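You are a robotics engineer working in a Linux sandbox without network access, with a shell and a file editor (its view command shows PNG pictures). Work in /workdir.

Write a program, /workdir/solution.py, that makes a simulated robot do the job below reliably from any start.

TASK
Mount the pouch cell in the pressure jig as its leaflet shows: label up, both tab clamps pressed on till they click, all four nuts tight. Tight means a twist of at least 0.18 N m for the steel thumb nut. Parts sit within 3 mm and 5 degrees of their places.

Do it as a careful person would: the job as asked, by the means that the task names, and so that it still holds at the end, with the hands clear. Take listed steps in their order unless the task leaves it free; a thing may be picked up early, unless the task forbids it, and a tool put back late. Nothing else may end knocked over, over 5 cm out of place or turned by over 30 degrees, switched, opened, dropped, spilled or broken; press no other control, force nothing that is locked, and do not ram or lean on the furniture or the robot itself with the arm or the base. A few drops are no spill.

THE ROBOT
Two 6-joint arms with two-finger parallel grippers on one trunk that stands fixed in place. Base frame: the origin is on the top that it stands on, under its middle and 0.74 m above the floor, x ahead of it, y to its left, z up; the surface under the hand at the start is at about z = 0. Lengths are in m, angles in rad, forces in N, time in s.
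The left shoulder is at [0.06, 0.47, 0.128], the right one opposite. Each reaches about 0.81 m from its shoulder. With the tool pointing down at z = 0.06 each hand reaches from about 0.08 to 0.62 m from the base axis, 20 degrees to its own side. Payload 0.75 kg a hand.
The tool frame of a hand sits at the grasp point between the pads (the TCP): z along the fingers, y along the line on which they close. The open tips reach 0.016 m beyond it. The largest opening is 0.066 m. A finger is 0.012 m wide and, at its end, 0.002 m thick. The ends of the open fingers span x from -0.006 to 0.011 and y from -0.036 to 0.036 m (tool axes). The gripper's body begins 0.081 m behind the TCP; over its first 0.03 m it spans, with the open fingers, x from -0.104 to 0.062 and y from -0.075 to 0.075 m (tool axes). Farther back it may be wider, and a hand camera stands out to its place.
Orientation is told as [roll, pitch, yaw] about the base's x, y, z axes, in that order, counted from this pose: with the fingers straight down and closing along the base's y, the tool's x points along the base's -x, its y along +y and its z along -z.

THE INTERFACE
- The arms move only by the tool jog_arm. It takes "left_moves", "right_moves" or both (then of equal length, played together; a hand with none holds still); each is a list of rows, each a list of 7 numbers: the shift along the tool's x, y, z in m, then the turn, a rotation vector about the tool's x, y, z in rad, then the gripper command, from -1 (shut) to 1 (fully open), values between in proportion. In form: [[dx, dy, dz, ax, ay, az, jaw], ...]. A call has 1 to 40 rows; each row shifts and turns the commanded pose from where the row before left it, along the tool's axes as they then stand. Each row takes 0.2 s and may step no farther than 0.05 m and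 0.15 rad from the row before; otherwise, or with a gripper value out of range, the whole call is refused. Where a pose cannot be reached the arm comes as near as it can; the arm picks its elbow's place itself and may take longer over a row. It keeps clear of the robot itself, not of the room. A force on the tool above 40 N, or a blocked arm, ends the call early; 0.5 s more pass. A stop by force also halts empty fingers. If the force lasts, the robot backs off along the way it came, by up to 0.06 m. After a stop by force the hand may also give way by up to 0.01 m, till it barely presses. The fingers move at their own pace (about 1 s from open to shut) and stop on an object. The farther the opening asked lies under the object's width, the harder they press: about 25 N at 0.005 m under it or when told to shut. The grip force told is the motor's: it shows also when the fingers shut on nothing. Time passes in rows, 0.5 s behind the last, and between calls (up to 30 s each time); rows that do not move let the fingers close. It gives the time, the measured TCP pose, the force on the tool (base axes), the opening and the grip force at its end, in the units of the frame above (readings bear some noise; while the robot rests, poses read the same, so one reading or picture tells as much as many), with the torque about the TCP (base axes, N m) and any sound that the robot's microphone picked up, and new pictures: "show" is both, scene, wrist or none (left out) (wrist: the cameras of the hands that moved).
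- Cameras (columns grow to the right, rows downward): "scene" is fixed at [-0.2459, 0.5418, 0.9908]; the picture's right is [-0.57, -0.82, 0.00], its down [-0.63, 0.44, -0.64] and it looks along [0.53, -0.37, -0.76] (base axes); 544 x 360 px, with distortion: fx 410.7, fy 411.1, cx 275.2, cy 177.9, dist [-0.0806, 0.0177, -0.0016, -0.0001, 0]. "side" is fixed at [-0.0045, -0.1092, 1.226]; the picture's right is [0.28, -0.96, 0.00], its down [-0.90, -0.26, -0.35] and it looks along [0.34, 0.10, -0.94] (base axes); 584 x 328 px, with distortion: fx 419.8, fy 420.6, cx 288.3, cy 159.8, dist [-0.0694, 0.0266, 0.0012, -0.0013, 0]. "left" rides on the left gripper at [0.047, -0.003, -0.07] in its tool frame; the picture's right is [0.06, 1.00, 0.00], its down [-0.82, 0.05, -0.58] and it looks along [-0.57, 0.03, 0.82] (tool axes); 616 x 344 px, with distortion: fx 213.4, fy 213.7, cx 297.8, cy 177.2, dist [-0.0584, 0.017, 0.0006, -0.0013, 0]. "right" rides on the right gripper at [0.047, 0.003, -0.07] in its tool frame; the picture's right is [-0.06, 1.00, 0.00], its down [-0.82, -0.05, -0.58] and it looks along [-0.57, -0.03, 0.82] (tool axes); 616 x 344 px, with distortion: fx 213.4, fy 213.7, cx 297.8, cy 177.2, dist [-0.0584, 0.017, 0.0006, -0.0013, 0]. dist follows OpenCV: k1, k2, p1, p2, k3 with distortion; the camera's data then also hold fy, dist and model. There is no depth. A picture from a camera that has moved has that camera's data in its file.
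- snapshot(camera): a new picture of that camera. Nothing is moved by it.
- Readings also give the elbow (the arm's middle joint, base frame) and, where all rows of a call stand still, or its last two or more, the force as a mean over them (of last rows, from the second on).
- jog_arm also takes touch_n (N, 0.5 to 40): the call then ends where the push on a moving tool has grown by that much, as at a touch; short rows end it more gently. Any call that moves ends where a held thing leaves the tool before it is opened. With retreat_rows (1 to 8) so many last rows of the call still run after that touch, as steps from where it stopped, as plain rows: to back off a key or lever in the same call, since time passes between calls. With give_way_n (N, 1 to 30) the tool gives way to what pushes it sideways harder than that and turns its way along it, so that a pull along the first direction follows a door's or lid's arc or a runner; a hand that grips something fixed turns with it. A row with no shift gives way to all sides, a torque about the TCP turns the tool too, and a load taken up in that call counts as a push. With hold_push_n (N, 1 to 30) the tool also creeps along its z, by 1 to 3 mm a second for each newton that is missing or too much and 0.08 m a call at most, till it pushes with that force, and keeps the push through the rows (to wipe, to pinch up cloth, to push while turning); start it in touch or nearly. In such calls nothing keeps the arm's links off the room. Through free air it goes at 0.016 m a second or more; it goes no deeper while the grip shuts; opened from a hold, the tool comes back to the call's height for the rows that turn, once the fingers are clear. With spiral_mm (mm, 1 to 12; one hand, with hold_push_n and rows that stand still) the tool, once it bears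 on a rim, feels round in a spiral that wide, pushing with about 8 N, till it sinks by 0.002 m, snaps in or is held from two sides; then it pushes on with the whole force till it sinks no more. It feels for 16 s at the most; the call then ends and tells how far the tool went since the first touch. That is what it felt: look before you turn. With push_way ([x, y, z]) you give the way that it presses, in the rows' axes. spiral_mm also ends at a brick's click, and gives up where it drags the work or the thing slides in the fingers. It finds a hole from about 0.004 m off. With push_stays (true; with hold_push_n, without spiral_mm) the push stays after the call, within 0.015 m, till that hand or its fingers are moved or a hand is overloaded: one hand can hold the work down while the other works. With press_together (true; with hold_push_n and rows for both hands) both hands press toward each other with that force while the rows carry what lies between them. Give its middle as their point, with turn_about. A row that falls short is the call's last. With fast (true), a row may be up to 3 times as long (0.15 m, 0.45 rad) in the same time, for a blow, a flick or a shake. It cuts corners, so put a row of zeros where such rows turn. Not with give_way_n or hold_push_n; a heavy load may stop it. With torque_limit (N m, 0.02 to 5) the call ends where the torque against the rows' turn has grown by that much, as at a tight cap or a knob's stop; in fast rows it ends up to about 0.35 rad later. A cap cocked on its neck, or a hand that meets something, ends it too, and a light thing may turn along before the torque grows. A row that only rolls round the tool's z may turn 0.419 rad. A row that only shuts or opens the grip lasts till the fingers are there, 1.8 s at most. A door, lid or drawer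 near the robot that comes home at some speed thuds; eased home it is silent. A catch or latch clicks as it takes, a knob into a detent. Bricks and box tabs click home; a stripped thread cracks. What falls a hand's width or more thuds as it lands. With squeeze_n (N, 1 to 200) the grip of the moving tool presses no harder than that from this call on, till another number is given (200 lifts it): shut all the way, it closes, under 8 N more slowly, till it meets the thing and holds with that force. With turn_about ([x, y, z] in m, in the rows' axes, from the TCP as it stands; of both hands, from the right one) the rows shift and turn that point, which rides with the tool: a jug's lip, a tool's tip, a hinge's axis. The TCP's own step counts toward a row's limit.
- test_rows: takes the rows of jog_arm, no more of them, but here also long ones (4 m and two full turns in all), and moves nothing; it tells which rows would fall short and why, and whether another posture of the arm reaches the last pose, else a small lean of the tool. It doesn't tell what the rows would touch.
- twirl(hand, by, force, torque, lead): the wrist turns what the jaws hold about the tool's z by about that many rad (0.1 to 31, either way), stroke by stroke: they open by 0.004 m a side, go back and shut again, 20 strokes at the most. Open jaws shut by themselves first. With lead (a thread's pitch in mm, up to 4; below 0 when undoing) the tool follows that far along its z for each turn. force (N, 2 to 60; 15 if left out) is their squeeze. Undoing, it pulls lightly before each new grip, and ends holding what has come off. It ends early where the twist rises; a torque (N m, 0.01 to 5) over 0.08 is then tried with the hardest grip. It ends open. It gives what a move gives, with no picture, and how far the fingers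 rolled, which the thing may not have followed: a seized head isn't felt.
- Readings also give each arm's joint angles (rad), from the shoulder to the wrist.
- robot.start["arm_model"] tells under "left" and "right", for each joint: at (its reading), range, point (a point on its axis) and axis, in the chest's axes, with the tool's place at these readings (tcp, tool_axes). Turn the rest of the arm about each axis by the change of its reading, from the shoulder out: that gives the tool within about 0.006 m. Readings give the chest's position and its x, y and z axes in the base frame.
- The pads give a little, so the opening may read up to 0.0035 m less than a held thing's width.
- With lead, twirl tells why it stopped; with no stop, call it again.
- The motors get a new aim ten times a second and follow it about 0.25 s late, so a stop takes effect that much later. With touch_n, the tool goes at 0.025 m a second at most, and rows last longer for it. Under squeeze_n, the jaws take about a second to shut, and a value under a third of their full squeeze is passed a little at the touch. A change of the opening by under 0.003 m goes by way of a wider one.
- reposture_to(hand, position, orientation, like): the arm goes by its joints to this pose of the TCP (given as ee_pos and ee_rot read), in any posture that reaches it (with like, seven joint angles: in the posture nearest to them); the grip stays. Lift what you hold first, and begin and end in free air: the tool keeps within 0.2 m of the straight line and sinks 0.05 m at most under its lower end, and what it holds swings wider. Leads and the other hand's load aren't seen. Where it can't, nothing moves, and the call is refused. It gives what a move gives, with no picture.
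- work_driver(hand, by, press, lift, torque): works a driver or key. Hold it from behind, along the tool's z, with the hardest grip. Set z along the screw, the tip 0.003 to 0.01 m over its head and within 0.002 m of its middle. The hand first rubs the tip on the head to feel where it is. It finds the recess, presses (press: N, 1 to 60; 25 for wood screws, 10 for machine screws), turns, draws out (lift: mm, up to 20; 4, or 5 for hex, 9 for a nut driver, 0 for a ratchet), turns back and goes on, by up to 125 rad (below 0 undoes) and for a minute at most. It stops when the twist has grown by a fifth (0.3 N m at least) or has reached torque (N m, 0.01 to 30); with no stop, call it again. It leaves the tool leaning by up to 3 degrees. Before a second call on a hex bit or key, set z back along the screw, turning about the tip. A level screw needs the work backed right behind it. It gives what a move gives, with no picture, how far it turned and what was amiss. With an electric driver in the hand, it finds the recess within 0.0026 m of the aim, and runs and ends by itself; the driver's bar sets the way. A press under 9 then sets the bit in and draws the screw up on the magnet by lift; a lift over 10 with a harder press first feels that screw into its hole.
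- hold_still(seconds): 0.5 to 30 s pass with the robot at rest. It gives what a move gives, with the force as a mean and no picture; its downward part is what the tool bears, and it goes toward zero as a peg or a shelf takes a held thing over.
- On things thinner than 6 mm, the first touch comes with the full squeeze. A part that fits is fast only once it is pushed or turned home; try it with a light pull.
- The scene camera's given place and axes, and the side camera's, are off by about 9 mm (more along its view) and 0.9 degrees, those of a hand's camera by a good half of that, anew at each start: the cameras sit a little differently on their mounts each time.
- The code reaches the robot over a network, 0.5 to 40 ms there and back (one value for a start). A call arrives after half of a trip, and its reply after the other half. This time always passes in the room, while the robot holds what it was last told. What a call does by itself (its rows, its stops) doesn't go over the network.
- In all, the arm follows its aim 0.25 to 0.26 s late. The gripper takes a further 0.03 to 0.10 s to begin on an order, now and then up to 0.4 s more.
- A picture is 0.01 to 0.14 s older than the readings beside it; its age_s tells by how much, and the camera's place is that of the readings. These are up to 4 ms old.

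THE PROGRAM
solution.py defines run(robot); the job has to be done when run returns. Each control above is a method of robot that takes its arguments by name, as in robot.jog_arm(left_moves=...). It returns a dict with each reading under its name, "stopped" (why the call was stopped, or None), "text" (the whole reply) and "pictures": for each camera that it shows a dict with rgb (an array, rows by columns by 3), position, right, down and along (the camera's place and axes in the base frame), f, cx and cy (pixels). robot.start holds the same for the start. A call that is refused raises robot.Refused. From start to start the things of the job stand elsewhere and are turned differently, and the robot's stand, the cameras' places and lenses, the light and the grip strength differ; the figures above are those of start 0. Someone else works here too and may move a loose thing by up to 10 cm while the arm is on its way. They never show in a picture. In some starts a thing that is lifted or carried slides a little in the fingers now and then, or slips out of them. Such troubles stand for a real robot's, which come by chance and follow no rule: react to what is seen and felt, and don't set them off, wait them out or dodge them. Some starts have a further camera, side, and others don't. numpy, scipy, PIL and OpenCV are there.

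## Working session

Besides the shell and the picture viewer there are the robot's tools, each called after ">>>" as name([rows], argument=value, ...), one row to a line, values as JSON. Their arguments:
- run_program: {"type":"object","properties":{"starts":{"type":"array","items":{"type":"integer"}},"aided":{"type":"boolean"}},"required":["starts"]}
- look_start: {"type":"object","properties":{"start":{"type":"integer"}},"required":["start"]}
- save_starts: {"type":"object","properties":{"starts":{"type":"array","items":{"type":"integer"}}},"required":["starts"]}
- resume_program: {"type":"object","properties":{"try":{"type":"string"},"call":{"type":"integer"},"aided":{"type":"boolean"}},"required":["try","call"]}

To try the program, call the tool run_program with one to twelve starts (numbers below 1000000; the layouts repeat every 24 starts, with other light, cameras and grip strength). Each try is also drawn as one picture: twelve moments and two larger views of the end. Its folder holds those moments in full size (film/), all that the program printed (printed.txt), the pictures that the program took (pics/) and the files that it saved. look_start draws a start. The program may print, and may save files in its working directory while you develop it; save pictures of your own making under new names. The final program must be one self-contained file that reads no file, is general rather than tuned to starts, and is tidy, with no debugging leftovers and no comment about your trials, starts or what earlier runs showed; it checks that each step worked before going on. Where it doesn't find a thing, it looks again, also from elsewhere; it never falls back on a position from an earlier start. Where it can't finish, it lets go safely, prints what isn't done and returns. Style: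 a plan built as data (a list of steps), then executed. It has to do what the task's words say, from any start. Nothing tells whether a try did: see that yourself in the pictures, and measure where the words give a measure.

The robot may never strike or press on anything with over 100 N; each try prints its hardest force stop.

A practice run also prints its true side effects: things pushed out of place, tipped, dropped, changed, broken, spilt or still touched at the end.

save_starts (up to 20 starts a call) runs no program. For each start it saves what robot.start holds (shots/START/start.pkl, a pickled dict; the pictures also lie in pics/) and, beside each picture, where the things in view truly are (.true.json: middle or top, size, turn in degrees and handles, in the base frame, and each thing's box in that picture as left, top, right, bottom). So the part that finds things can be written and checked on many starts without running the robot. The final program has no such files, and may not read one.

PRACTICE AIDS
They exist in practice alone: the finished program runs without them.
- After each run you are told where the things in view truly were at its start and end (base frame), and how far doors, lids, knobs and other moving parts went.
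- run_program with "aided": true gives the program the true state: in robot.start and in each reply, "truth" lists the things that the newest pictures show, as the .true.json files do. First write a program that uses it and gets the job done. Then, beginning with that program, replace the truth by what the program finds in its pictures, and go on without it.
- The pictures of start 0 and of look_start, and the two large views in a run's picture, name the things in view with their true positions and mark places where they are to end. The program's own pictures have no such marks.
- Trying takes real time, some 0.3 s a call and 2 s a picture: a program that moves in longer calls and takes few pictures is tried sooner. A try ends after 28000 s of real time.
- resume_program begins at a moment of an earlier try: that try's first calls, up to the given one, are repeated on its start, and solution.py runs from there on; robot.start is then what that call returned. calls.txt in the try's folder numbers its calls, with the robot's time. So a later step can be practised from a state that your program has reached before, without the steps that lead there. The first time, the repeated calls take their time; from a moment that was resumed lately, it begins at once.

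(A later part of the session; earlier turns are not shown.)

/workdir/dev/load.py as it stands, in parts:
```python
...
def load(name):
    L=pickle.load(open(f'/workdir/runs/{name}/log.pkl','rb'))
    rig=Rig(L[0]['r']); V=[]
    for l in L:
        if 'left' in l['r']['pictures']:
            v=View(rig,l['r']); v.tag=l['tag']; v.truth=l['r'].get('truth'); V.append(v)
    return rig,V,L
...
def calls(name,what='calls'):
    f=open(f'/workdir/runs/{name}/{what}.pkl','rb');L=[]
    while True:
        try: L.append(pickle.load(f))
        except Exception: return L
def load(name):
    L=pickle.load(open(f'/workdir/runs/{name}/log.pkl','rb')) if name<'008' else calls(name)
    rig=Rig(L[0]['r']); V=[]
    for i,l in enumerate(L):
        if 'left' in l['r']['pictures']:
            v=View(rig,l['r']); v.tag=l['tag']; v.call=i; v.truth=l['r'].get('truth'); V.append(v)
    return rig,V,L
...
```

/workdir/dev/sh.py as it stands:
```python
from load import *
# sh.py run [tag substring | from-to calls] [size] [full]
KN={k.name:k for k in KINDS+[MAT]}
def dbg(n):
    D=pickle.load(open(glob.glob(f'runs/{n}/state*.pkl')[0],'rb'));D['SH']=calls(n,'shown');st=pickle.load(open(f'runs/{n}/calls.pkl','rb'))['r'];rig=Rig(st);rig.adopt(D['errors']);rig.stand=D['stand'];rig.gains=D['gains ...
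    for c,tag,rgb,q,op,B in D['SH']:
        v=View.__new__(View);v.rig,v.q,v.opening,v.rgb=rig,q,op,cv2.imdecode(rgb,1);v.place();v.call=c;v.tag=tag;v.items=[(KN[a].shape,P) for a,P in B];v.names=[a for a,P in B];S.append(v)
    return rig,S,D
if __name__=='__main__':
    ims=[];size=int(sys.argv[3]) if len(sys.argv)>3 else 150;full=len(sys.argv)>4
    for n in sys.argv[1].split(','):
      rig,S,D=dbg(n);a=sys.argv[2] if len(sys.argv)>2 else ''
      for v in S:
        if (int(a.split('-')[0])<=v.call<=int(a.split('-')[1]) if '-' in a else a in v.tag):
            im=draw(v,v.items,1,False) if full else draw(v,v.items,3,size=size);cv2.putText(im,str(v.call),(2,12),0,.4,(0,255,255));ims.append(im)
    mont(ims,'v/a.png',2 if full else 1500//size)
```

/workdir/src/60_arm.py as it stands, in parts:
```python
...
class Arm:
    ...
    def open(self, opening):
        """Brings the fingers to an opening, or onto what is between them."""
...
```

```bash
cd /workdir && awk '/== screw on nut 2/,0' runs/041_start135/log.txt | grep -v "^   turn\|^   grip\|^   back\|^   nut\|^jig base\|^top plate\|^pressure\|^pouch\|^silicone\|^red\|^black\|^spring" | sed -n 1,130p | cut -c1-220; cat src/45_search.py
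```

```text
== screw on nut 2 [609] 934.2 07:26
 inspect thumb nut [469.9  22.   14.2] moved [ 0.3 -0.3 -0.5] lean 0 score 0.74 [615]
 plan None (0.4, 10)
  confirm [0.1 0.4 0.1] 0.69
  confirm [-0.2 -0.1  0.1] 0.64
   settle 1.1 [-0.3  0.1 -0.8] bias [ 1.3 -0.6  2.3]
  closed 25.3 22.8N
  hold [-0.4 -0.9 -0.4] [-0.9  0.5  0. ] 0.72/0.72 n1 open 25.3 [627]
  hold [-0.1 -0.2 -0. ] [-0.5  0.5 -0. ] 0.60/0.60 n1 open 25.3 [629]
 inspect thumb nut [489.  220.8  14.2] moved [-1.   0.2 -2.1] lean 0 score 0.77 [639]
 plan 0.1 None
  confirm [-0.1  0.3  0.1] 0.70
  confirm [ 0.1 -0.2  0. ] 0.64
   settle 0.7 [-0.   0.  -0.1] bias [-0.3 -0.   0.1]
  closed 25.2 23.6N
  hold [-0.3 -0.1  0.2] [-0.6  1.1  0. ] 0.64/0.64 n1 open 25.2 [648]
TROUBLE screw on nut 2 the fingers do not hold the thumb nut as they should [650] ['screw_on', 'bring', 'sight', 'check_hold']
 fallen [278.1 228.4  47.5] lean 78 ['0.32', '0.33', '0.34', '0.36', '0.38'] [660]
  jig [-0.4 -0.1 -0. ] [-0.   0.   0.1] 0.53 0.53 0.53
  jig [0.2 0.4 0. ] [-0. -0.  0.] 0.51 0.51 0.51
 VERIFY 1 [0.4 2.8 0.4] [-0.8  0.7  0. ] 0.02 [662]
  jig [-0.1 -0.2 -0. ] [ 0.   0.  -0.1] 0.49 0.49 0.49
 VERIFY 3 [-3.5  1.   0.5] [-2.2 -1.1 -0. ] 0.04 [668]
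 inspect thumb nut [278.5 167.9  44.9] moved [  0.4 -60.5  -2.6] lean 76 score 0.29 [674]
 plan None None
TROUBLE screw on nut 2 there is no way to grip the thumb nut [674] ['screw_on', 'bring', 'fetch']
  jig [-0.  -0.1 -0. ] [-0.   0.   0.2] 0.51 0.51 0.51
 inspect thumb nut [278.4 167.5  44.4] moved [-0.1 -0.4 -0.4] lean 76 score 0.25 [690]
 plan None None
TROUBLE screw on nut 2 there is no way to grip the thumb nut [690] ['screw_on', 'bring', 'fetch']
  jig [-0.1  0.1 -0. ] [-0.  0. -0.] 0.51 0.51 0.51
 inspect thumb nut [277.1 223.2  48.9] moved [-1.3 55.7  4.4] lean 81 score 0.38 [706]
 plan None (11.8, 56)
  confirm [-0.9 -0.2 -0. ] 0.08
TROUBLE screw on nut 2 the thumb nut is no longer where it was [708] ['screw_on', 'bring', 'fetch', 'take', 'confirm']
  jig [ 0.3  0.2 -0. ] [-0.   0.   0.1] 0.50 0.50 0.50
 inspect thumb nut [276.4 223.6  46.5] moved [ 0.2  0.6 -2.4] lean 87 score 0.17 [724]
thumb nut [(array([159.1,  32.7]), 0.71), (array([466.9, -48.4]), 0.75), (array([373.7, 127.8]), 0.74)]
 inspect thumb nut [467.2 -49.1  14.3] moved [ 0.4 -0.7 -0.4] lean 0 score 0.74 [767]
 plan None (3.4, 30)
  confirm [ 0.2 -0.   0.1] 0.86
  confirm [-0.4  0.1  0. ] 0.76
   settle 1.1 [-0.3 -0.5  0.3] bias [-0.2 -0.6 -3.2]
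  closed 25.1 22.9N
  hold [0.4 0.6 0.6] [-0.4 -0.5 -0. ] 0.57/0.57 n1 open 25.1 [779]
  hold [-0.1  0.1  0.9] [ 0.8  0.7 -0. ] 0.46/0.46 n20 open 25.1 [781]
 inspect thumb nut [489.7 218.9  14.2] moved [-0.3 -0.1 -1.2] lean 0 score 0.74 [791]
 plan 0.1 None
  confirm [ 0.1 -0.1  0.1] 0.72
  confirm [-0.4  0.1  0.1] 0.66
   settle 0.8 [0.1 0.1 0.9] bias [-0.1 -0.1 -2.2]
  closed 25.5 23.8N
  hold [0.1 0.  0.2] [-0.7 -1.2  0. ] 0.63/0.63 n1 open 25.5 [801]
  hold [ 0.  -0.  -0.1] [-0.  -0.1  0. ] 0.67/0.67 n1 open 25.5 [803]
  bare 0.31
  jig [-0.3  0.3  0. ] [ 0.   0.  -0.5] 0.58 0.58 0.58
  post [-0.6 -0.5 -0. ] 0.74 [803]
  hold [-0.1 -0.   0.1] [-0.1  0.2  0. ] 0.67/0.67 n1 open 25.5 [805]
   settle 0.8 [ 0.4  0.3 -0.6] bias [ 0.7 -0.  -2. ]
   enter [0. 0.] [ 0.2 -0.3  0.7] [6.1, -7.2, 4.7]
  jig [ 0.5 -0.2  0. ] [-0.   0.   0.4] 0.42 0.42 0.42
  jig [-0.1 -0.2 -0. ] [-0.   0.   0.1] 0.44 0.44 0.44
  jig [ 0.1 -0.1  0. ] [-0.  0.  0.] 0.42 0.42 0.42
  jig [0.1 0.2 0. ] [ 0.   0.  -0.1] 0.41 0.41 0.41
  jig [-0.2 -0.   0. ] [-0.  0.  0.] 0.41 0.41 0.41
  jig [0.3 0.  0. ] [-0.   0.  -0.1] 0.41 0.41 0.41
== screw on nut 3 [837] 1405.7 07:50
 inspect thumb nut [373.7 127.9  10.7] moved [-0.   0.1 -0.3] lean 0 score 0.73 [843]
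 plan None (2.2, 35)
  confirm [0.1 0.3 0. ] 0.59
  confirm [-0.1 -0.1  0. ] 0.69
   settle 0.7 [-0.3 -0.1  0.1] bias [0.1 1.4 0.3]
  closed 27.0 25.1N
  hold [ 0.  -0.6  0.2] [-0.5  0.3  0. ] 0.42/0.42 n20 open 27.0 [852]
  hold [ 0.  -2.   4.3] [-33.4  -1.3   0.3] 0.45/0.19 n20 open 25.0 [854]
  hold [ 0.2 -0.6  0.8] [-5.4  1.1 -0. ] 0.56/0.56 n1 open 25.0 [856]
  hold [-0.  -0.2  0.1] [-0.5  0.4  0. ] 0.56/0.56 n20 open 25.0 [858]
 inspect thumb nut [489.3 218.5  17.6] moved [-0.1  0.8 -3.3] lean 89 score 0.18 [868]
 inspect thumb nut [158.8  32.5   8.7] moved [-0.3 -0.1 -0.1] lean 0 score 0.62 [874]
 plan 0.1 None
  confirm [0.2 0.3 0.1] 0.59
  confirm [ 0.1 -0.2  0.1] 0.45
   settle 0.8 [-0.5 -0.  -0.7] bias [ 0.8  0.3 -0.4]
  closed 26.9 25.9N
  hold [0.2 0.1 0.3] [ 0.4 -1.9  0. ] 0.71/0.71 n1 open 26.9 [884]
  hold [0.  0.1 0.4] [ 0.6  2.8 -0. ] 0.64/0.64 n1 open 26.9 [886]
  bare 0.44
  jig [-3.9 -7.6 -0.6] [-0.1 -1.  -5.3] 0.01 0.02 0.02
TROUBLE screw on nut 3 the jig is not where it was [886] ['screw_on', 'bring', 'sight']
  hold [-0.2 -0.2 -0.3] [-1.1 -0.7 -0. ] 0.66/0.66 n1 open 26.9 [890]
  jig [  8.3 -16.2  -3.3] [-1.8  2.6 -8.6] 0.02 0.05 0.15
 ransacked jig base [191.2 186.6  15.9] 0.03 [(array([213.5, 213. ,  15.8]), 0.06)]
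  jig [  8.7 -15.8  -3. ] [-1.3  2.3 -8.7] 0.02 0.05 0.14
 ransacked jig base [282.2 188.   15.9] 0.06 [(array([215.2, 196.7,  90.7]), 0.18)]
  jig [ 6.7 -6.4 -1.8] [-0.8  0.9  1. ] 0.02 0.05 0.06
 ransacked jig base [202.5 183.7  15.7] 0.03 [(array([260.6, 240.2, 125.2]), 0.09)]
  jig [ 13.8 -17.7  -0. ] [  0.    0.  -12.9] 0.04 0.49 0.49
 VERIFY 1 [-2.2  0.5  0.6] [-0.4 -0.2 -0. ] 0.06 [1023]
  jig [ 0.2 -0.2 -0. ] [ 0. -0. -0.] 0.53 0.53 0.53
 VERIFY 3 [-2.6  1.2  0.5] [-2.4 -1.8 -0. ] 0.03 [1029]
 inspect thumb nut [179.6  69.5   8.6] moved [-0.1 -0.4 -1.4] lean 0 score 0.66 [1035]
 plan 0.1 None
  confirm [0.1 0.2 0.1] 0.64
  confirm [ 0.  -0.1  0. ] 0.48
   settle 0.7 [-0.4  0.1  0.3] bias [ 0.7 -0.1 -1.1]
  closed 26.8 25.8N
  hold [-0.5 -0.4  0.4] [0.1 1.1 0. ] 0.62/0.62 n1 open 26.8 [1044]
  hold [ 0.1 -0.1  0.3] [ 1.1 -1.4 -0. ] 0.60/0.60 n1 open 26.8 [1046]
  bare 0.56
  jig [-0.6  0.1 -0. ] [ 0.  -0.  -0.1] 0.50 0.50 0.50
  post [ 0.4 -0.8 -0. ] 0.69 [1046]
  hold [-0.  -0.   0.1] [ 0.1 -0.   0. ] 0.71/0.71 n1 open 26.8 [1048]
   settle 0.7 [-0.2  0.5 -0.3] bias [ 0.5 -1.  -0.8]
   enter [0. 0.] [ 0.3 -0.2  1.3] [-0.7, 1.9, 1.0]
  jig [ 1.  -0.1  0. ] [ 0.   0.  -0.3] 0.46 0.46 0.46
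  jig [ 0.1  0.1 -0. ] [ 0.  0. -0.] 0.48 0.48 0.48
  jig [-0.   0.1 -0. ] [-0.   0.  -0.1] 0.46 0.46 0.46
  jig [-0.1 -0.1 -0. ] [-0.  0. -0.] 0.45 0.45 0.45
  jig [0.1 0.  0. ] [-0.  -0.   0.1] 0.47 0.47 0.47
  jig [-0.1 -0.  -0. ] [-0.  0. -0.] 0.46 0.46 0.46
== screw on nut 4 [1079] 1879.1 08:09
 ransacked thumb nut [120.9 366.4  13.8] 0.15 [(array([100.7, 378.3,   9.4]), 0.13)]
 ransacked thumb nut [158.8 425.1   9. ] 0.09 [(array([160.6, 433.6,  14.7]), 0.17)]
thumb nut []
 rummaged [(array([237.4, 207.7,  45.4]), 0.4)] [1122]
 inspect thumb nut [239.7 207.4  39.5] moved [ 2.3 -0.3 -5.9] lean 81 score 0.18 [1128]
 ransacked thumb nut [ 489.6 -115.5   11.9] 0.12 [(array([ 497.8, -124.7,   15.6]), 0.2)]
thumb nut [(array([ 497.8, -124.7]), 0.2)]
 inspect thumb nut [ 499.2 -125.    12.6] moved [ 1.4 -0.3 -3. ] lean 49 score 0.10 [1171]
 ransacked thumb nut [ 462.1 -114.4   11.3] 0.10 [(array([ 475.3, -126.4,   12.8]), 0.19)]


# ---------------------------------------------------------------- searching

class Evidence:
    """For a grid of points over the table: how far the views agree on each colour there."""

    CELL, LAYER, RIM = 2 * MM, 3 * MM, 50

    def __init__(self, views, low, high, ledge=MAT_TOP):
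        """Covers the parts that stand between the corners `low` and `high`, on anything up to the ledge's height."""
        self.low = np.array(low)
        self.floors = np.arange(0, ledge + MM, 2 * self.LAYER)
        self.layers = 2 * len(self.floors) + 10
        columns, rows = ((np.array(high) - low) / self.CELL).astype(int) + 1
        self.places = self.low + self.CELL * np.dstack(np.meshgrid(range(columns), range(rows)))
        sums = np.zeros((self.layers, rows, columns, len(COLOURS)), np.float32)
        for view in views:
            steepness = np.maximum(-view.rig.pixel_rays @ np.float32(view.camera[2, :3]), 0)
            weight = (view.open_pixels() > 0) * steepness ** 4 * np.float32(0.25 / view.eye[2]) ** 2
            planes = view.tints * weight[..., None]
            for level, layer in enumerate(sums):
                grid = [[self.CELL, 0, low[0]], [0, self.CELL, low[1]], [0, 0, level * self.LAYER], [0, 0, 1]]
                layer += cv2.warpPerspective(planes, view.projection @ grid, (columns, rows),
                                             flags=cv2.INTER_LINEAR | cv2.WARP_INVERSE_MAP)
        total = sums[..., list(COLOURS).index("mirror")] / 255 + 0.02
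        self.shares = {colour: np.pad(np.uint8(sums[..., i] / total), [(0, 0)] + 2 * [(self.RIM, self.RIM)])
                       for i, colour in enumerate(COLOURS)}

    def mean(self, colour, points):
        """For each place: the mean share of the colour at these offsets from it."""
        rows, columns = self.places.shape[:2]
        total = np.zeros((rows, columns), np.uint16)
        for x, y, z in np.round(points / [self.CELL, self.CELL, self.LAYER]).astype(int) + [self.RIM, self.RIM, 0]:
            total += self.shares[colour][min(max(z, 0), self.layers - 1), y:y + rows, x:x + columns]
        return total / np.float32(255 * len(points))

    def match(self, shape, pose):
        """For each place: how like the shape, lying so, the colours are."""
        seen = ~shape.hides(shape.spots, carry(inverse(pose), 10 * UP))
        spots, colours = carry(pose, shape.spots[seen]), shape.colours[seen]
        names, counts = np.unique(colours, return_counts=True)
        weights = np.float32(counts ** 0.3 / (counts ** 0.3).sum())
        score = np.prod([(self.mean(name, thinned(spots[colours == name], 50)) + 0.02) ** weight
                         for name, weight in zip(names, weights)], axis=0)
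        outline, main = carry(pose, shape.skin), names[counts.argmax()]
        around = outline[np.argmax(outline @ spokes(12).T, axis=0)] + 7 * MM * spokes(12)
        around[:, 2] = outline[:, 2].max()
        return score if main == "metal" else score * (1 - 0.8 * self.mean(main, around))

    def proposals(self, kind, free, count):
        """Groups of likely poses at the `count` likeliest of the free places."""
        peaks = []
        for rest, floor in itertools.product(kind.rests(), self.floors):
            pose = shifted(rest, floor * UP)
            score = cv2.GaussianBlur(self.match(kind.shape, pose), (0, 0), 0.6) * free
            for _ in range(count):
                _, best, _, (x, y) = cv2.minMaxLoc(score)
                peaks.append((best, self.places[y, x], shifted(pose, [*self.places[y, x], 0])))
                cv2.circle(score, (x, y), 7, 0, -1)
        groups = []
        for best, place, pose in sorted(peaks, key=lambda peak: -peak[0]):
            poses = next((poses for middle, poses in groups if length(middle - place) < 14 * MM), None)
            if poses is not None:
                poses.append(pose)
            elif best > 0.15:
                groups.append((place, [pose]))
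        return [poses for _, poses in groups[:count]]

    def mat_poses(self):
        """Both ways in which the mat can lie on the largest patch of its colour."""
        blue = cv2.morphologyEx(np.uint8(self.mean("mat", MAT_TOP * UP[None]) > 0.5), cv2.MORPH_OPEN, np.ones((5, 5)))
        outlines = cv2.findContours(blue, cv2.RETR_EXTERNAL, cv2.CHAIN_APPROX_SIMPLE)[0]
        if not outlines:
            raise Trouble("the kit mat is not in sight")
        middle, (width, depth), degrees = cv2.minAreaRect(max(outlines, key=cv2.contourArea))
        return [frame([*(self.low + self.CELL * np.array(middle)), 0],
                      about(2, (degrees + 90 * (width > depth) + flip) * DEG)) for flip in (0, 180)]


def thinned(points, count):
    return points[np.random.default_rng(0).permutation(len(points))[:count]]


@dataclass(eq=False)
class Body:
    kind: Kind
    pose: np.ndarray
    score: float = 0.0
    seat: np.ndarray = None     # once mounted, its pose on the jig

    @property
    def middle(self):
        return carry(self.pose, self.kind.shape.middle)

    @property
    def skin(self):
        return carry(self.pose, self.kind.shape.skin)

    def distance(self, points):
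        return self.kind.shape.distance(carry(inverse(self.pose), points))

    def holds(self, point):
        return self.distance(point[None])[0] < 2 * MM


class Bench:
    """What is known to lie where."""

    FAINT, CONVINCING, CERTAIN = 0.13, 0.2, 0.38     # degrees of agreement with the pictures

    def __init__(self, mat, shoulder):
        self.mat = mat
        self.bodies = [mat, Body(Kind("robot", 1, robot_shape(shoulder), 2 * np.pi), np.eye(4))]
        self.mishaps = []       # tool poses that were aimed for when something went wrong

    def loose(self, kind):
        return [body for body in self.bodies if body.kind is kind and body.seat is None]

    def missing(self, kind):
        return kind.count - sum(body.kind is kind for body in self.bodies)

    def near(self, place, reach, *but):
        """(shape, pose) of the bodies that come within reach of a place."""
        return [(body.kind.shape, body.pose) for body in self.bodies
                if body not in but and length((body.pose[:3, 3] - place)[:2]) < reach + body.kind.shape.size]

    def shown(self, body, views):
        return agreement(body.kind.shape, body.pose, views, self.near(body.middle, 0.06, body))

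    def floor(self, points):
        """The height of the table or the mat under points."""
        return MAT_TOP * (np.abs(carry(inverse(self.mat.pose), points)[..., :2]) < MAT_HALF).all(-1)

    def hover(self, kind, pose):
        """How far a part at this pose is above what it should rest on."""
        skin = carry(pose, kind.shape.skin)
        floor = np.min([self.floor(skin + 2 * MM * aside) for aside in spokes(4)], axis=0)
        return (skin[:, 2] - floor).min() - kind.foot

    def laid_flat(self, kind, pose):
        """The nearest pose in which the part lies in one of its usual ways."""
        ups = [pose[:3, :3] @ kind.lying(*way)[2, :3] for way in kind.ways]
        middle = carry(pose, kind.shape.middle)
        pose = frame(middle, rot(np.cross(max(ups, key=lambda up: up[2]), UP))) @ shifted(pose, -middle)
        return shifted(pose, -self.hover(kind, pose) * UP)

    def trust(self, places):
        """Less than 1 behind the mat, where the leaflet stands with its pictures of the parts."""
        return np.where((places - self.mat.pose[:2, 3]) @ self.mat.pose[:2, 0] > MAT_HALF[0] + 0.03, 0.7, 1.0)

    def plausible(self, kind, pose, others):
        """From 0 to 1: whether a part at this pose rests on the floor or on others, and is not sunk into them."""
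        skin = carry(pose, kind.shape.skin)
        gaps = np.min([skin[:, 2] + MM, *(shape.distance(carry(inverse(at), skin)) for shape, at in others)], axis=0)
        hover = min(self.hover(kind, pose), max(gaps.min(), 0))
        return self.trust(pose[:2, 3]) * ((gaps < -1.5 * MM).mean() < 0.3) / (1 + (hover / (5 * MM)) ** 2)

    def examine(self, kind, poses, views, on_floor=True):
        """The resting body that fits best, starting from the first few poses or, while in doubt, from all."""
        others = self.near(poses[0][:3, 3], 0.06)
        tried, best = [], Body(kind, poses[0], -1.0)
        for pose in poses:
            pose = shifted(pose, -on_floor * self.hover(kind, pose) * UP)
            if len(tried) > 2 * len(kind.ways) and not self.FAINT < best.score < self.CERTAIN:
                break
            if any(alike(kind, pose, other) for other in tried):
                continue
            tried.append(pose)
            free = kind.righted(fit(kind.shape, pose, views, others, doubt_of(5, 2.5, 8, 12)))
            flat = fit(kind.shape, self.laid_flat(kind, free), views, others, doubt_of(3, 0.3, 0.4, 8), (3, 2))
            for fitted, credit in ((free, 0.93), (flat, 1.0)):
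                score = credit * self.plausible(kind, fitted, others) * agreement(kind.shape, fitted, views, others)
                if score > best.score:
                    best = Body(kind, kind.righted(fitted), score)
        return best

    def sided(self, nut, views):
        """A nut with the side up that the pictures show; from above, only the rim of its collar tells."""
        def worth(body):
            return body.score + 0.6 * (body.pose[2, 2] < -0.5) * edge_agreement(collar_shape(), body.pose, views, [])

        return max(nut, self.examine(NUT, [NUT.overturned(nut.pose)], views, on_floor=False), key=worth)

    def search(self, kind, evidence, views):
        """Adds those of a kind that are still missing, as far as the views show them."""
        missing = self.missing(kind)
        if not missing:
            return
        free = self.trust(evidence.places)
        for body in self.bodies:
            for piece in body.kind.shape.pieces[body.kind is MAT:]:
                cells = (carry(body.pose, piece.points)[:, :2] - evidence.low) / evidence.CELL
                cv2.fillConvexPoly(free, cv2.convexHull(cells.round().astype(np.int32)), 0)
        found = []
        for count, poses in enumerate(evidence.proposals(kind, free, 4 * missing + 8)):
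            if count > missing and sum(body.score > self.CERTAIN for body in found) >= missing:
                break
            body = self.examine(kind, poses, best_views(views, carry(poses[0], kind.shape.spots), 4))
            same = [other for other in found if other.holds(body.middle)]
            found = [other for other in found if other not in same] + [max([body, *same], key=score_of)]
        self.last=found #DBG
        sure = [body for body in found if body.score > self.CONVINCING and self.is_new(body)]
        self.bodies += sorted(sure, key=score_of)[-missing:]
        for doubtful in sorted(filter(self.is_new, found), key=score_of, reverse=True)[:2]:
            if self.missing(kind):
                around = free * (length(evidence.places - doubtful.middle[:2]) < 0.025)
                self.bodies += self.ransack(kind, evidence.proposals(kind, around, 3),
                                            best_views(views, doubtful.skin, 4), self.CONVINCING)
                log(' ransacked',kind.name,doubtful.middle/MM,'%.2f'%doubtful.score,[(b.middle/MM,round(float(b.score),2)) for b in self.last[-1:]]) #DBG

    def is_new(self, body):
        return not any(other.holds(body.middle) for other in self.bodies[1:])

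    def rummage(self, kind, host, views):
        """The body of a kind that has fallen on another one, if there is one."""
        evidence = Evidence(views, host.middle[:2] - 0.11, host.middle[:2] + 0.11, host.skin[:, 2].max() + 3 * MM)
        free = length(evidence.places - host.middle[:2]) < 0.1
        for twin in self.bodies:
            if twin.kind is kind and not kind.period:
                free &= length(evidence.places - twin.middle[:2]) > 12 * MM
        return self.ransack(kind, evidence.proposals(kind, free, 5), views, 1.4 * self.CONVINCING)

    def ransack(self, kind, groups, views, least):
        """The best body near groups of poses, at whatever slant it lies, if its score is above the least."""
        chance = np.random.default_rng(round(views[0].eye[0] * 1e6) % 1000)

        def tumbled(pose, spread):
            middle = carry(pose, kind.shape.middle)
            others = self.near(middle, 0.1)
            shift, turn = spread * chance.normal(size=(2, 3)) * [[12 * MM, 12 * MM, 25 * MM], [0.7, 0.7, 0.5]]
            pose = fit(kind.shape, frame(middle + shift, rot(turn)) @ shifted(pose, -middle), views, others,
                       doubt_of(15, 20, 25, 25), (24, 12, 6, 3) if kind.shape.size > 35 * MM else (10, 5, 2))
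            body = Body(kind, pose, self.plausible(kind, pose, others) * agreement(kind.shape, pose, views, others))
            bare = max(in_sight(view, thinned(body.skin, 60), others)[1].mean() for view in views)
            return [body] if self.is_new(body) and bare > 0.5 else []

        found = [body for poses in groups for pose in poses[:25] for body in tumbled(pose, 0)]
        for spread in (1, 1, 0.6, 1, 0.6, 0.3, 0.1):
            leaders = []
            for body in sorted(found, key=score_of, reverse=True):
                if len(leaders) < 5 and not any(alike(kind, body.pose, other.pose) for other in leaders):
                    leaders.append(body)
            if spread < 0.5 or all(body.score < self.CERTAIN for body in leaders):
                found += [body for leader in leaders for _ in range(16) for body in tumbled(leader.pose, spread)]
        found = [self.examine(kind, [body.pose], views, on_floor=False) for body in sorted(found, key=score_of)[-5:]]
        self.last=sorted(found,key=score_of) #DBG
        return [body for body in sorted(filter(self.is_new, found), key=score_of)[-1:] if body.score > least]


def score_of(body):
    return body.score


def alike(kind, pose, other):
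    turn = inverse(other) @ pose
    angle = length(rotvec(turn[:3, :3])) if kind.period else length(turn[:3, 2] - UP)
    return length(carry(turn, kind.shape.middle) - kind.shape.middle) < 8 * MM and angle < 20 * DEG


def best_views(views, points, count):
    def worth(view):
        return view.pixels(points)[1].mean() * view.eye[2] / length(view.eye - points.mean(0)) ** 3

    return sorted(views, key=worth)[-count:]


def level_on_mat(rig, views):
    """Finds the mat and shifts the frame so that the table under it lies level at height zero."""
    poses = [fit(MAT.shape, pose, views, [], doubt_of(5, 8, 1.5, 1), (12, 6, 3, 2))
             for pose in Evidence(views, *WORK_AREA).mat_poses()]
    seen = max(poses, key=lambda pose: agreement(MAT.shape, pose, views, []))
    level = frame(seen[:3, 3] * [1, 1, 0], about(2, heading(seen)))
    rig.stand = level @ inverse(seen) @ rig.stand
    for view in views:
        view.place()
    return Body(MAT, level)
```

```bash
cd /workdir && cat > dev/tx.py <<'E'
import sys,pickle,numpy as np
np.set_printoptions(precision=4,suppress=True,linewidth=200)
run=sys.argv[1];a,b=map(int,sys.argv[2].split('-'));rows=len(sys.argv)>3
f=open(f'runs/{run}/calls.pkl','rb');i=0
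while i<=b:
    try:c=pickle.load(f)
    except EOFError:break
    if i>=a and c['name']!='snapshot':
        r=c['r'];print(i,c['name'][:3],r['t'],r['left_ee_pos'],r['left_ee_rot'],r['left_ft_force'],r['left_opening'],[l[:200] for l in r['text'].split('\n') if not l.startswith(('t:','left_','right_','chest','left joints'))])
        if rows and 'left_moves' in c['kw']: print(np.array(c['kw']['left_moves']))
    i+=1
E
python dev/tx.py 041_start142 50-66; grep -n "settle" runs/041_start142/log.txt | head -14; echo; python dev/tx.py 041_start136 182-192; grep -n "TROUBLE" -B6 runs/041_start136/log.txt | cut -c1-200; echo; python dev/tx.py 041_start135 837-886
```

```text
50 jog 85.3 [0.1868, 0.349, 0.063] [0.049, 0.201, -0.864] [-1.8, 2.5, 1.9] 0.0661 []
52 jog 86.9 [0.1874, 0.348, 0.0468] [0.049, 0.196, -0.874] [-1.0, 1.3, 1.9] 0.0661 []
53 jog 88.5 [0.186, 0.3477, 0.0247] [0.047, 0.194, -0.874] [-3.1, 2.7, 0.5] 0.0661 []
55 jog 90.3 [0.1871, 0.3471, 0.0225] [0.054, 0.181, -0.86] [-1.7, 1.3, 13.8] 0.066 []
56 jog 92.1 [0.1866, 0.3478, 0.0223] [0.054, 0.178, -0.86] [-8.4, 5.2, 23.5] 0.0657 []
57 jog 93.8 [0.1868, 0.3477, 0.0222] [0.058, 0.176, -0.852] [-3.7, 2.1, 27.1] 0.0658 []
58 jog 95.5 [0.1867, 0.3478, 0.0223] [0.054, 0.178, -0.859] [-6.6, 5.3, 32.2] 0.0657 []
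59 jog 97.1 [0.1868, 0.3477, 0.0225] [0.052, 0.178, -0.857] [-0.8, 0.2, 3.8] 0.0657 ['stops so far: 1, the hardest at 40 N', 'stopped in row 6 (left hand): the force on the tool passed its limit at 40 N (the readings are from after the stop); the commanded pose is now the measured one']
60 jog 98.0 [0.1868, 0.3477, 0.0226] [0.052, 0.178, -0.857] [-2.2, 1.1, 1.3] 0.0658 ['stops so far: 1, the hardest at 40 N']
61 jog 101.8 [0.186, 0.3492, 0.1549] [0.052, 0.178, -0.862] [4.2, -2.9, 0.2] 0.066 ['stops so far: 1, the hardest at 40 N']
62 rep 102.5 [0.1858, 0.3494, 0.1547] [0.052, 0.18, -0.862] [0.7, 0.1, 3.1] 0.066 ['stops so far: 1, the hardest at 40 N']
63 jog 103.8 [0.185, 0.3498, 0.1889] [0.054, 0.183, -0.859] [2.5, -3.2, -0.2] 0.066 ['stops so far: 1, the hardest at 40 N']
64 jog 106.2 [0.2179, 0.1917, 0.1343] [-0.036, 0.017, -2.892] [-0.7, 0.2, -1.3] 0.066 ['stops so far: 1, the hardest at 40 N']
66 jog 108.5 [0.2188, 0.1925, 0.1329] [0.028, 0.033, -0.993] [1.6, -0.7, -1.0] 0.066 ['stops so far: 1, the hardest at 40 N']
18:TROUBLE lay in the lower pad the arm did not get through: stopped in row 6 (left hand): the force on the tool passed its limit at 40 N (the readings are from after the stop); the commanded pose is now the measured one [59] ['lay_in', 'bring', 'fetch', 'take', 'settle', 'glide', 'follow', 'play']
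24:   settle 1.7 [ 1.2 -0.2  2.6] bias [ -5.4   1.8 -10. ]
32:   settle 1.7 [1.1 0.7 3.8] bias [ -5.9   1.2 -10. ]
39:   settle 1.4 [-0.   0.9  1.9] bias [ -4.7   1.  -10. ]
48:   settle 1.4 [ 0.6 -0.2  2.9] bias [ -5.2   2.  -10. ]
57:   settle 1.7 [-0.   0.6  4.1] bias [ -6.    1.1 -10. ]
64:   settle 0.8 [-0.3  0.2  0.1] bias [-0.1 -0.2 -1.2]
71:   settle 0.6 [-0.4 -0.2  0. ] bias [ 0.3 -0.6 -1.4]
80:   settle 0.9 [ 0.7 -0.2  0.2] bias [-1.5 -0.2 -1.5]
87:   settle 0.7 [-0.5  0.3  0.4] bias [-0.2 -0.  -1.3]
98:   settle 0.9 [-0.  -0.3  0.3] bias [-0.6  0.2 -0.6]
106:   settle 0.8 [-0.6  0.4  0.1] bias [ 0.3  0.1 -0.3]
113:   settle 0.9 [ 0.7 -0.   1.1] bias [-0.1  1.  -1.7]
124:   settle 0.7 [ 0.5 -0.1  0.9] bias [-0.4  1.1 -2.7]

182 jog 290.0 [0.1423, 0.2911, 0.0575] [-0.035, 0.035, -0.042] [0.1, 0.8, -0.9] 0.0658 []
184 jog 291.7 [0.1428, 0.2912, 0.0412] [-0.033, 0.03, -0.042] [-1.2, 2.6, -1.3] 0.0658 []
185 jog 293.3 [0.1432, 0.2919, 0.0216] [-0.03, 0.03, -0.035] [0.5, -0.7, 0.5] 0.0658 []
187 jog 295.2 [0.1436, 0.2912, 0.017] [-0.028, 0.026, -0.04] [-0.9, 4.2, 8.7] 0.0658 []
188 jog 297.1 [0.1445, 0.2914, 0.017] [-0.028, 0.028, -0.042] [-3.9, 7.8, 10.2] 0.0658 []
189 jog 298.0 [0.1447, 0.2919, 0.0169] [-0.024, 0.026, -0.042] [1.1, -1.5, 4.0] 0.0495 ['stops so far: 1, the hardest at 40 N', 'stopped in row 1 (left hand): the force on the tool passed its limit at 40 N (the readings are from after the stop); the commanded pose is now the measured one']
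190 jog 299.0 [0.1447, 0.2932, 0.0171] [-0.021, 0.025, -0.042] [-1.4, 4.5, 4.1] 0.0579 ['stops so far: 1, the hardest at 40 N']
191 jog 302.9 [0.1403, 0.291, 0.1579] [-0.04, 0.033, -0.072] [1.2, -3.6, -0.9] 0.0579 ['stops so far: 1, the hardest at 40 N']
192 rep 303.7 [0.1401, 0.2914, 0.1575] [-0.038, 0.033, -0.072] [-0.2, -0.4, 3.0] 0.0579 ['stops so far: 1, the hardest at 40 N']
90- inspect silicone pad [149.9 294.9   4.1] moved [ 0.2 -0.1  0.2] lean 0 score 0.63 [181]
91- plan 3.2 None
92-  confirm [ 0.3 -0.2  0.2] 0.78
93-  confirm [ 0.1 -0.1  0. ] 0.78
94-   settle 0.8 [ 0.3 -0.1  0.9] bias [-2.1 -0.2 -2.9]
95-   STOP [189] stopped in row 1 (left hand): the force on the tool passed its limit at 40 N (the readings are from after the stop); the commanded pose is now the measured one
96:TROUBLE lay in the upper pad the arm did not get through: stopped in row 1 (left hand): the force on the tool passed its limit at 40 N (the readings are from after the stop); the commanded pose is 

837 rep 1405.7 [0.3506, 0.1606, 0.1501] [-0.014, 0.044, -2.042] [1.3, -1.0, 3.5] 0.04 []
838 jog 1408.0 [0.3974, 0.1083, 0.1115] [-0.349, -0.064, -2.665] [6.4, -8.0, 5.2] 0.0661 []
840 jog 1410.2 [0.3972, 0.1089, 0.1052] [0.056, 0.367, -0.77] [0.0, 0.9, -0.7] 0.0661 []
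842 jog 1412.4 [0.3972, 0.1088, 0.1038] [0.335, -0.164, 1.089] [-9.0, 9.1, -5.0] 0.0661 []
844 jog 1446.3 [0.3772, 0.1229, 0.061] [0.059, 0.639, -1.203] [13.1, -17.7, 0.1] 0.0431 []
846 jog 1447.8 [0.3778, 0.1245, 0.0465] [0.064, 0.639, -1.192] [-2.8, 3.4, -2.4] 0.0431 []
847 jog 1449.3 [0.3784, 0.1243, 0.0272] [0.065, 0.635, -1.197] [9.7, -13.5, 0.4] 0.0431 []
849 jog 1451.1 [0.3779, 0.1255, 0.0234] [0.063, 0.639, -1.201] [6.0, -6.5, -1.5] 0.0431 []
850 jog 1453.0 [0.3779, 0.1255, 0.0235] [0.063, 0.639, -1.201] [4.2, -5.9, -0.1] 0.027 []
851 jog 1455.1 [0.3774, 0.1256, 0.0589] [0.066, 0.639, -1.194] [7.3, -10.4, -0.6] 0.027 []
853 jog 1462.4 [0.4835, 0.2335, 0.0673] [-0.059, -0.925, -1.534] [-3.4, 0.5, -0.7] 0.025 []
855 jog 1464.1 [0.4851, 0.2327, 0.071] [-0.021, -0.332, -1.525] [-2.9, 0.1, -4.0] 0.025 []
857 jog 1465.4 [0.4869, 0.2331, 0.0733] [-0.014, -0.239, -1.544] [5.8, -2.2, -0.1] 0.025 []
859 jog 1467.7 [0.4864, 0.2339, 0.0392] [-0.017, -0.229, -1.55] [-1.9, 0.9, -2.5] 0.025 []
860 jog 1469.0 [0.4861, 0.231, 0.0327] [-0.014, -0.229, -1.557] [5.8, -2.7, -0.5] 0.025 []
861 jog 1471.0 [0.4861, 0.231, 0.0326] [-0.014, -0.229, -1.557] [1.9, -0.9, 1.1] 0.0401 []
862 jog 1472.7 [0.4865, 0.2322, 0.0728] [-0.012, -0.223, -1.557] [4.5, -1.2, -0.1] 0.0401 []
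863 jog 1474.3 [0.4873, 0.2243, 0.1009] [-0.028, 0.028, -2.398] [-0.5, 0.3, -2.2] 0.0657 []
865 jog 1476.5 [0.4875, 0.2238, 0.1021] [0.034, 0.016, -0.501] [-0.9, -0.1, -1.4] 0.0657 []
867 jog 1478.7 [0.488, 0.2244, 0.1013] [0.003, -0.033, 1.403] [1.6, -0.8, -1.2] 0.0657 []
869 jog 1484.7 [0.162, 0.0364, 0.0885] [-0.007, -0.042, 0.885] [0.9, -5.8, 1.6] 0.0657 []
871 jog 1486.5 [0.1625, 0.0366, 0.0882] [0.035, -0.021, -0.316] [1.8, -3.1, 0.8] 0.0657 []
873 jog 1488.2 [0.1631, 0.037, 0.0878] [0.031, 0.023, -1.514] [1.6, -4.7, 0.8] 0.0657 []
875 jog 1490.6 [0.1644, 0.0335, 0.0579] [0.038, 0.021, -1.365] [2.8, -8.2, 1.1] 0.0428 []
877 jog 1492.2 [0.1639, 0.0344, 0.0415] [0.038, 0.021, -1.363] [0.5, -1.8, -1.4] 0.0428 []
878 jog 1493.8 [0.163, 0.0346, 0.0212] [0.033, 0.021, -1.368] [1.4, -6.7, -0.8] 0.0428 []
880 jog 1495.5 [0.1628, 0.0351, 0.0166] [0.033, 0.019, -1.368] [0.7, -1.2, -2.1] 0.0428 []
881 jog 1497.5 [0.1631, 0.0354, 0.0157] [0.035, 0.019, -1.368] [0.1, -2.2, -1.0] 0.0428 []
882 jog 1499.1 [0.1632, 0.0354, 0.0158] [0.035, 0.019, -1.37] [-0.1, -1.0, 0.5] 0.0269 []
883 jog 1501.2 [0.1636, 0.0363, 0.0498] [0.036, 0.021, -1.367] [-1.3, 3.8, -4.3] 0.0269 []
885 jog 1503.6 [0.3062, 0.1417, 0.1435] [0.044, -0.007, -1.027] [0.9, -1.0, -1.7] 0.0269 []
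```

```bash
cd /workdir && python dev/sh.py 041_start135 843-870 420 full
```

```text
(no output)
```

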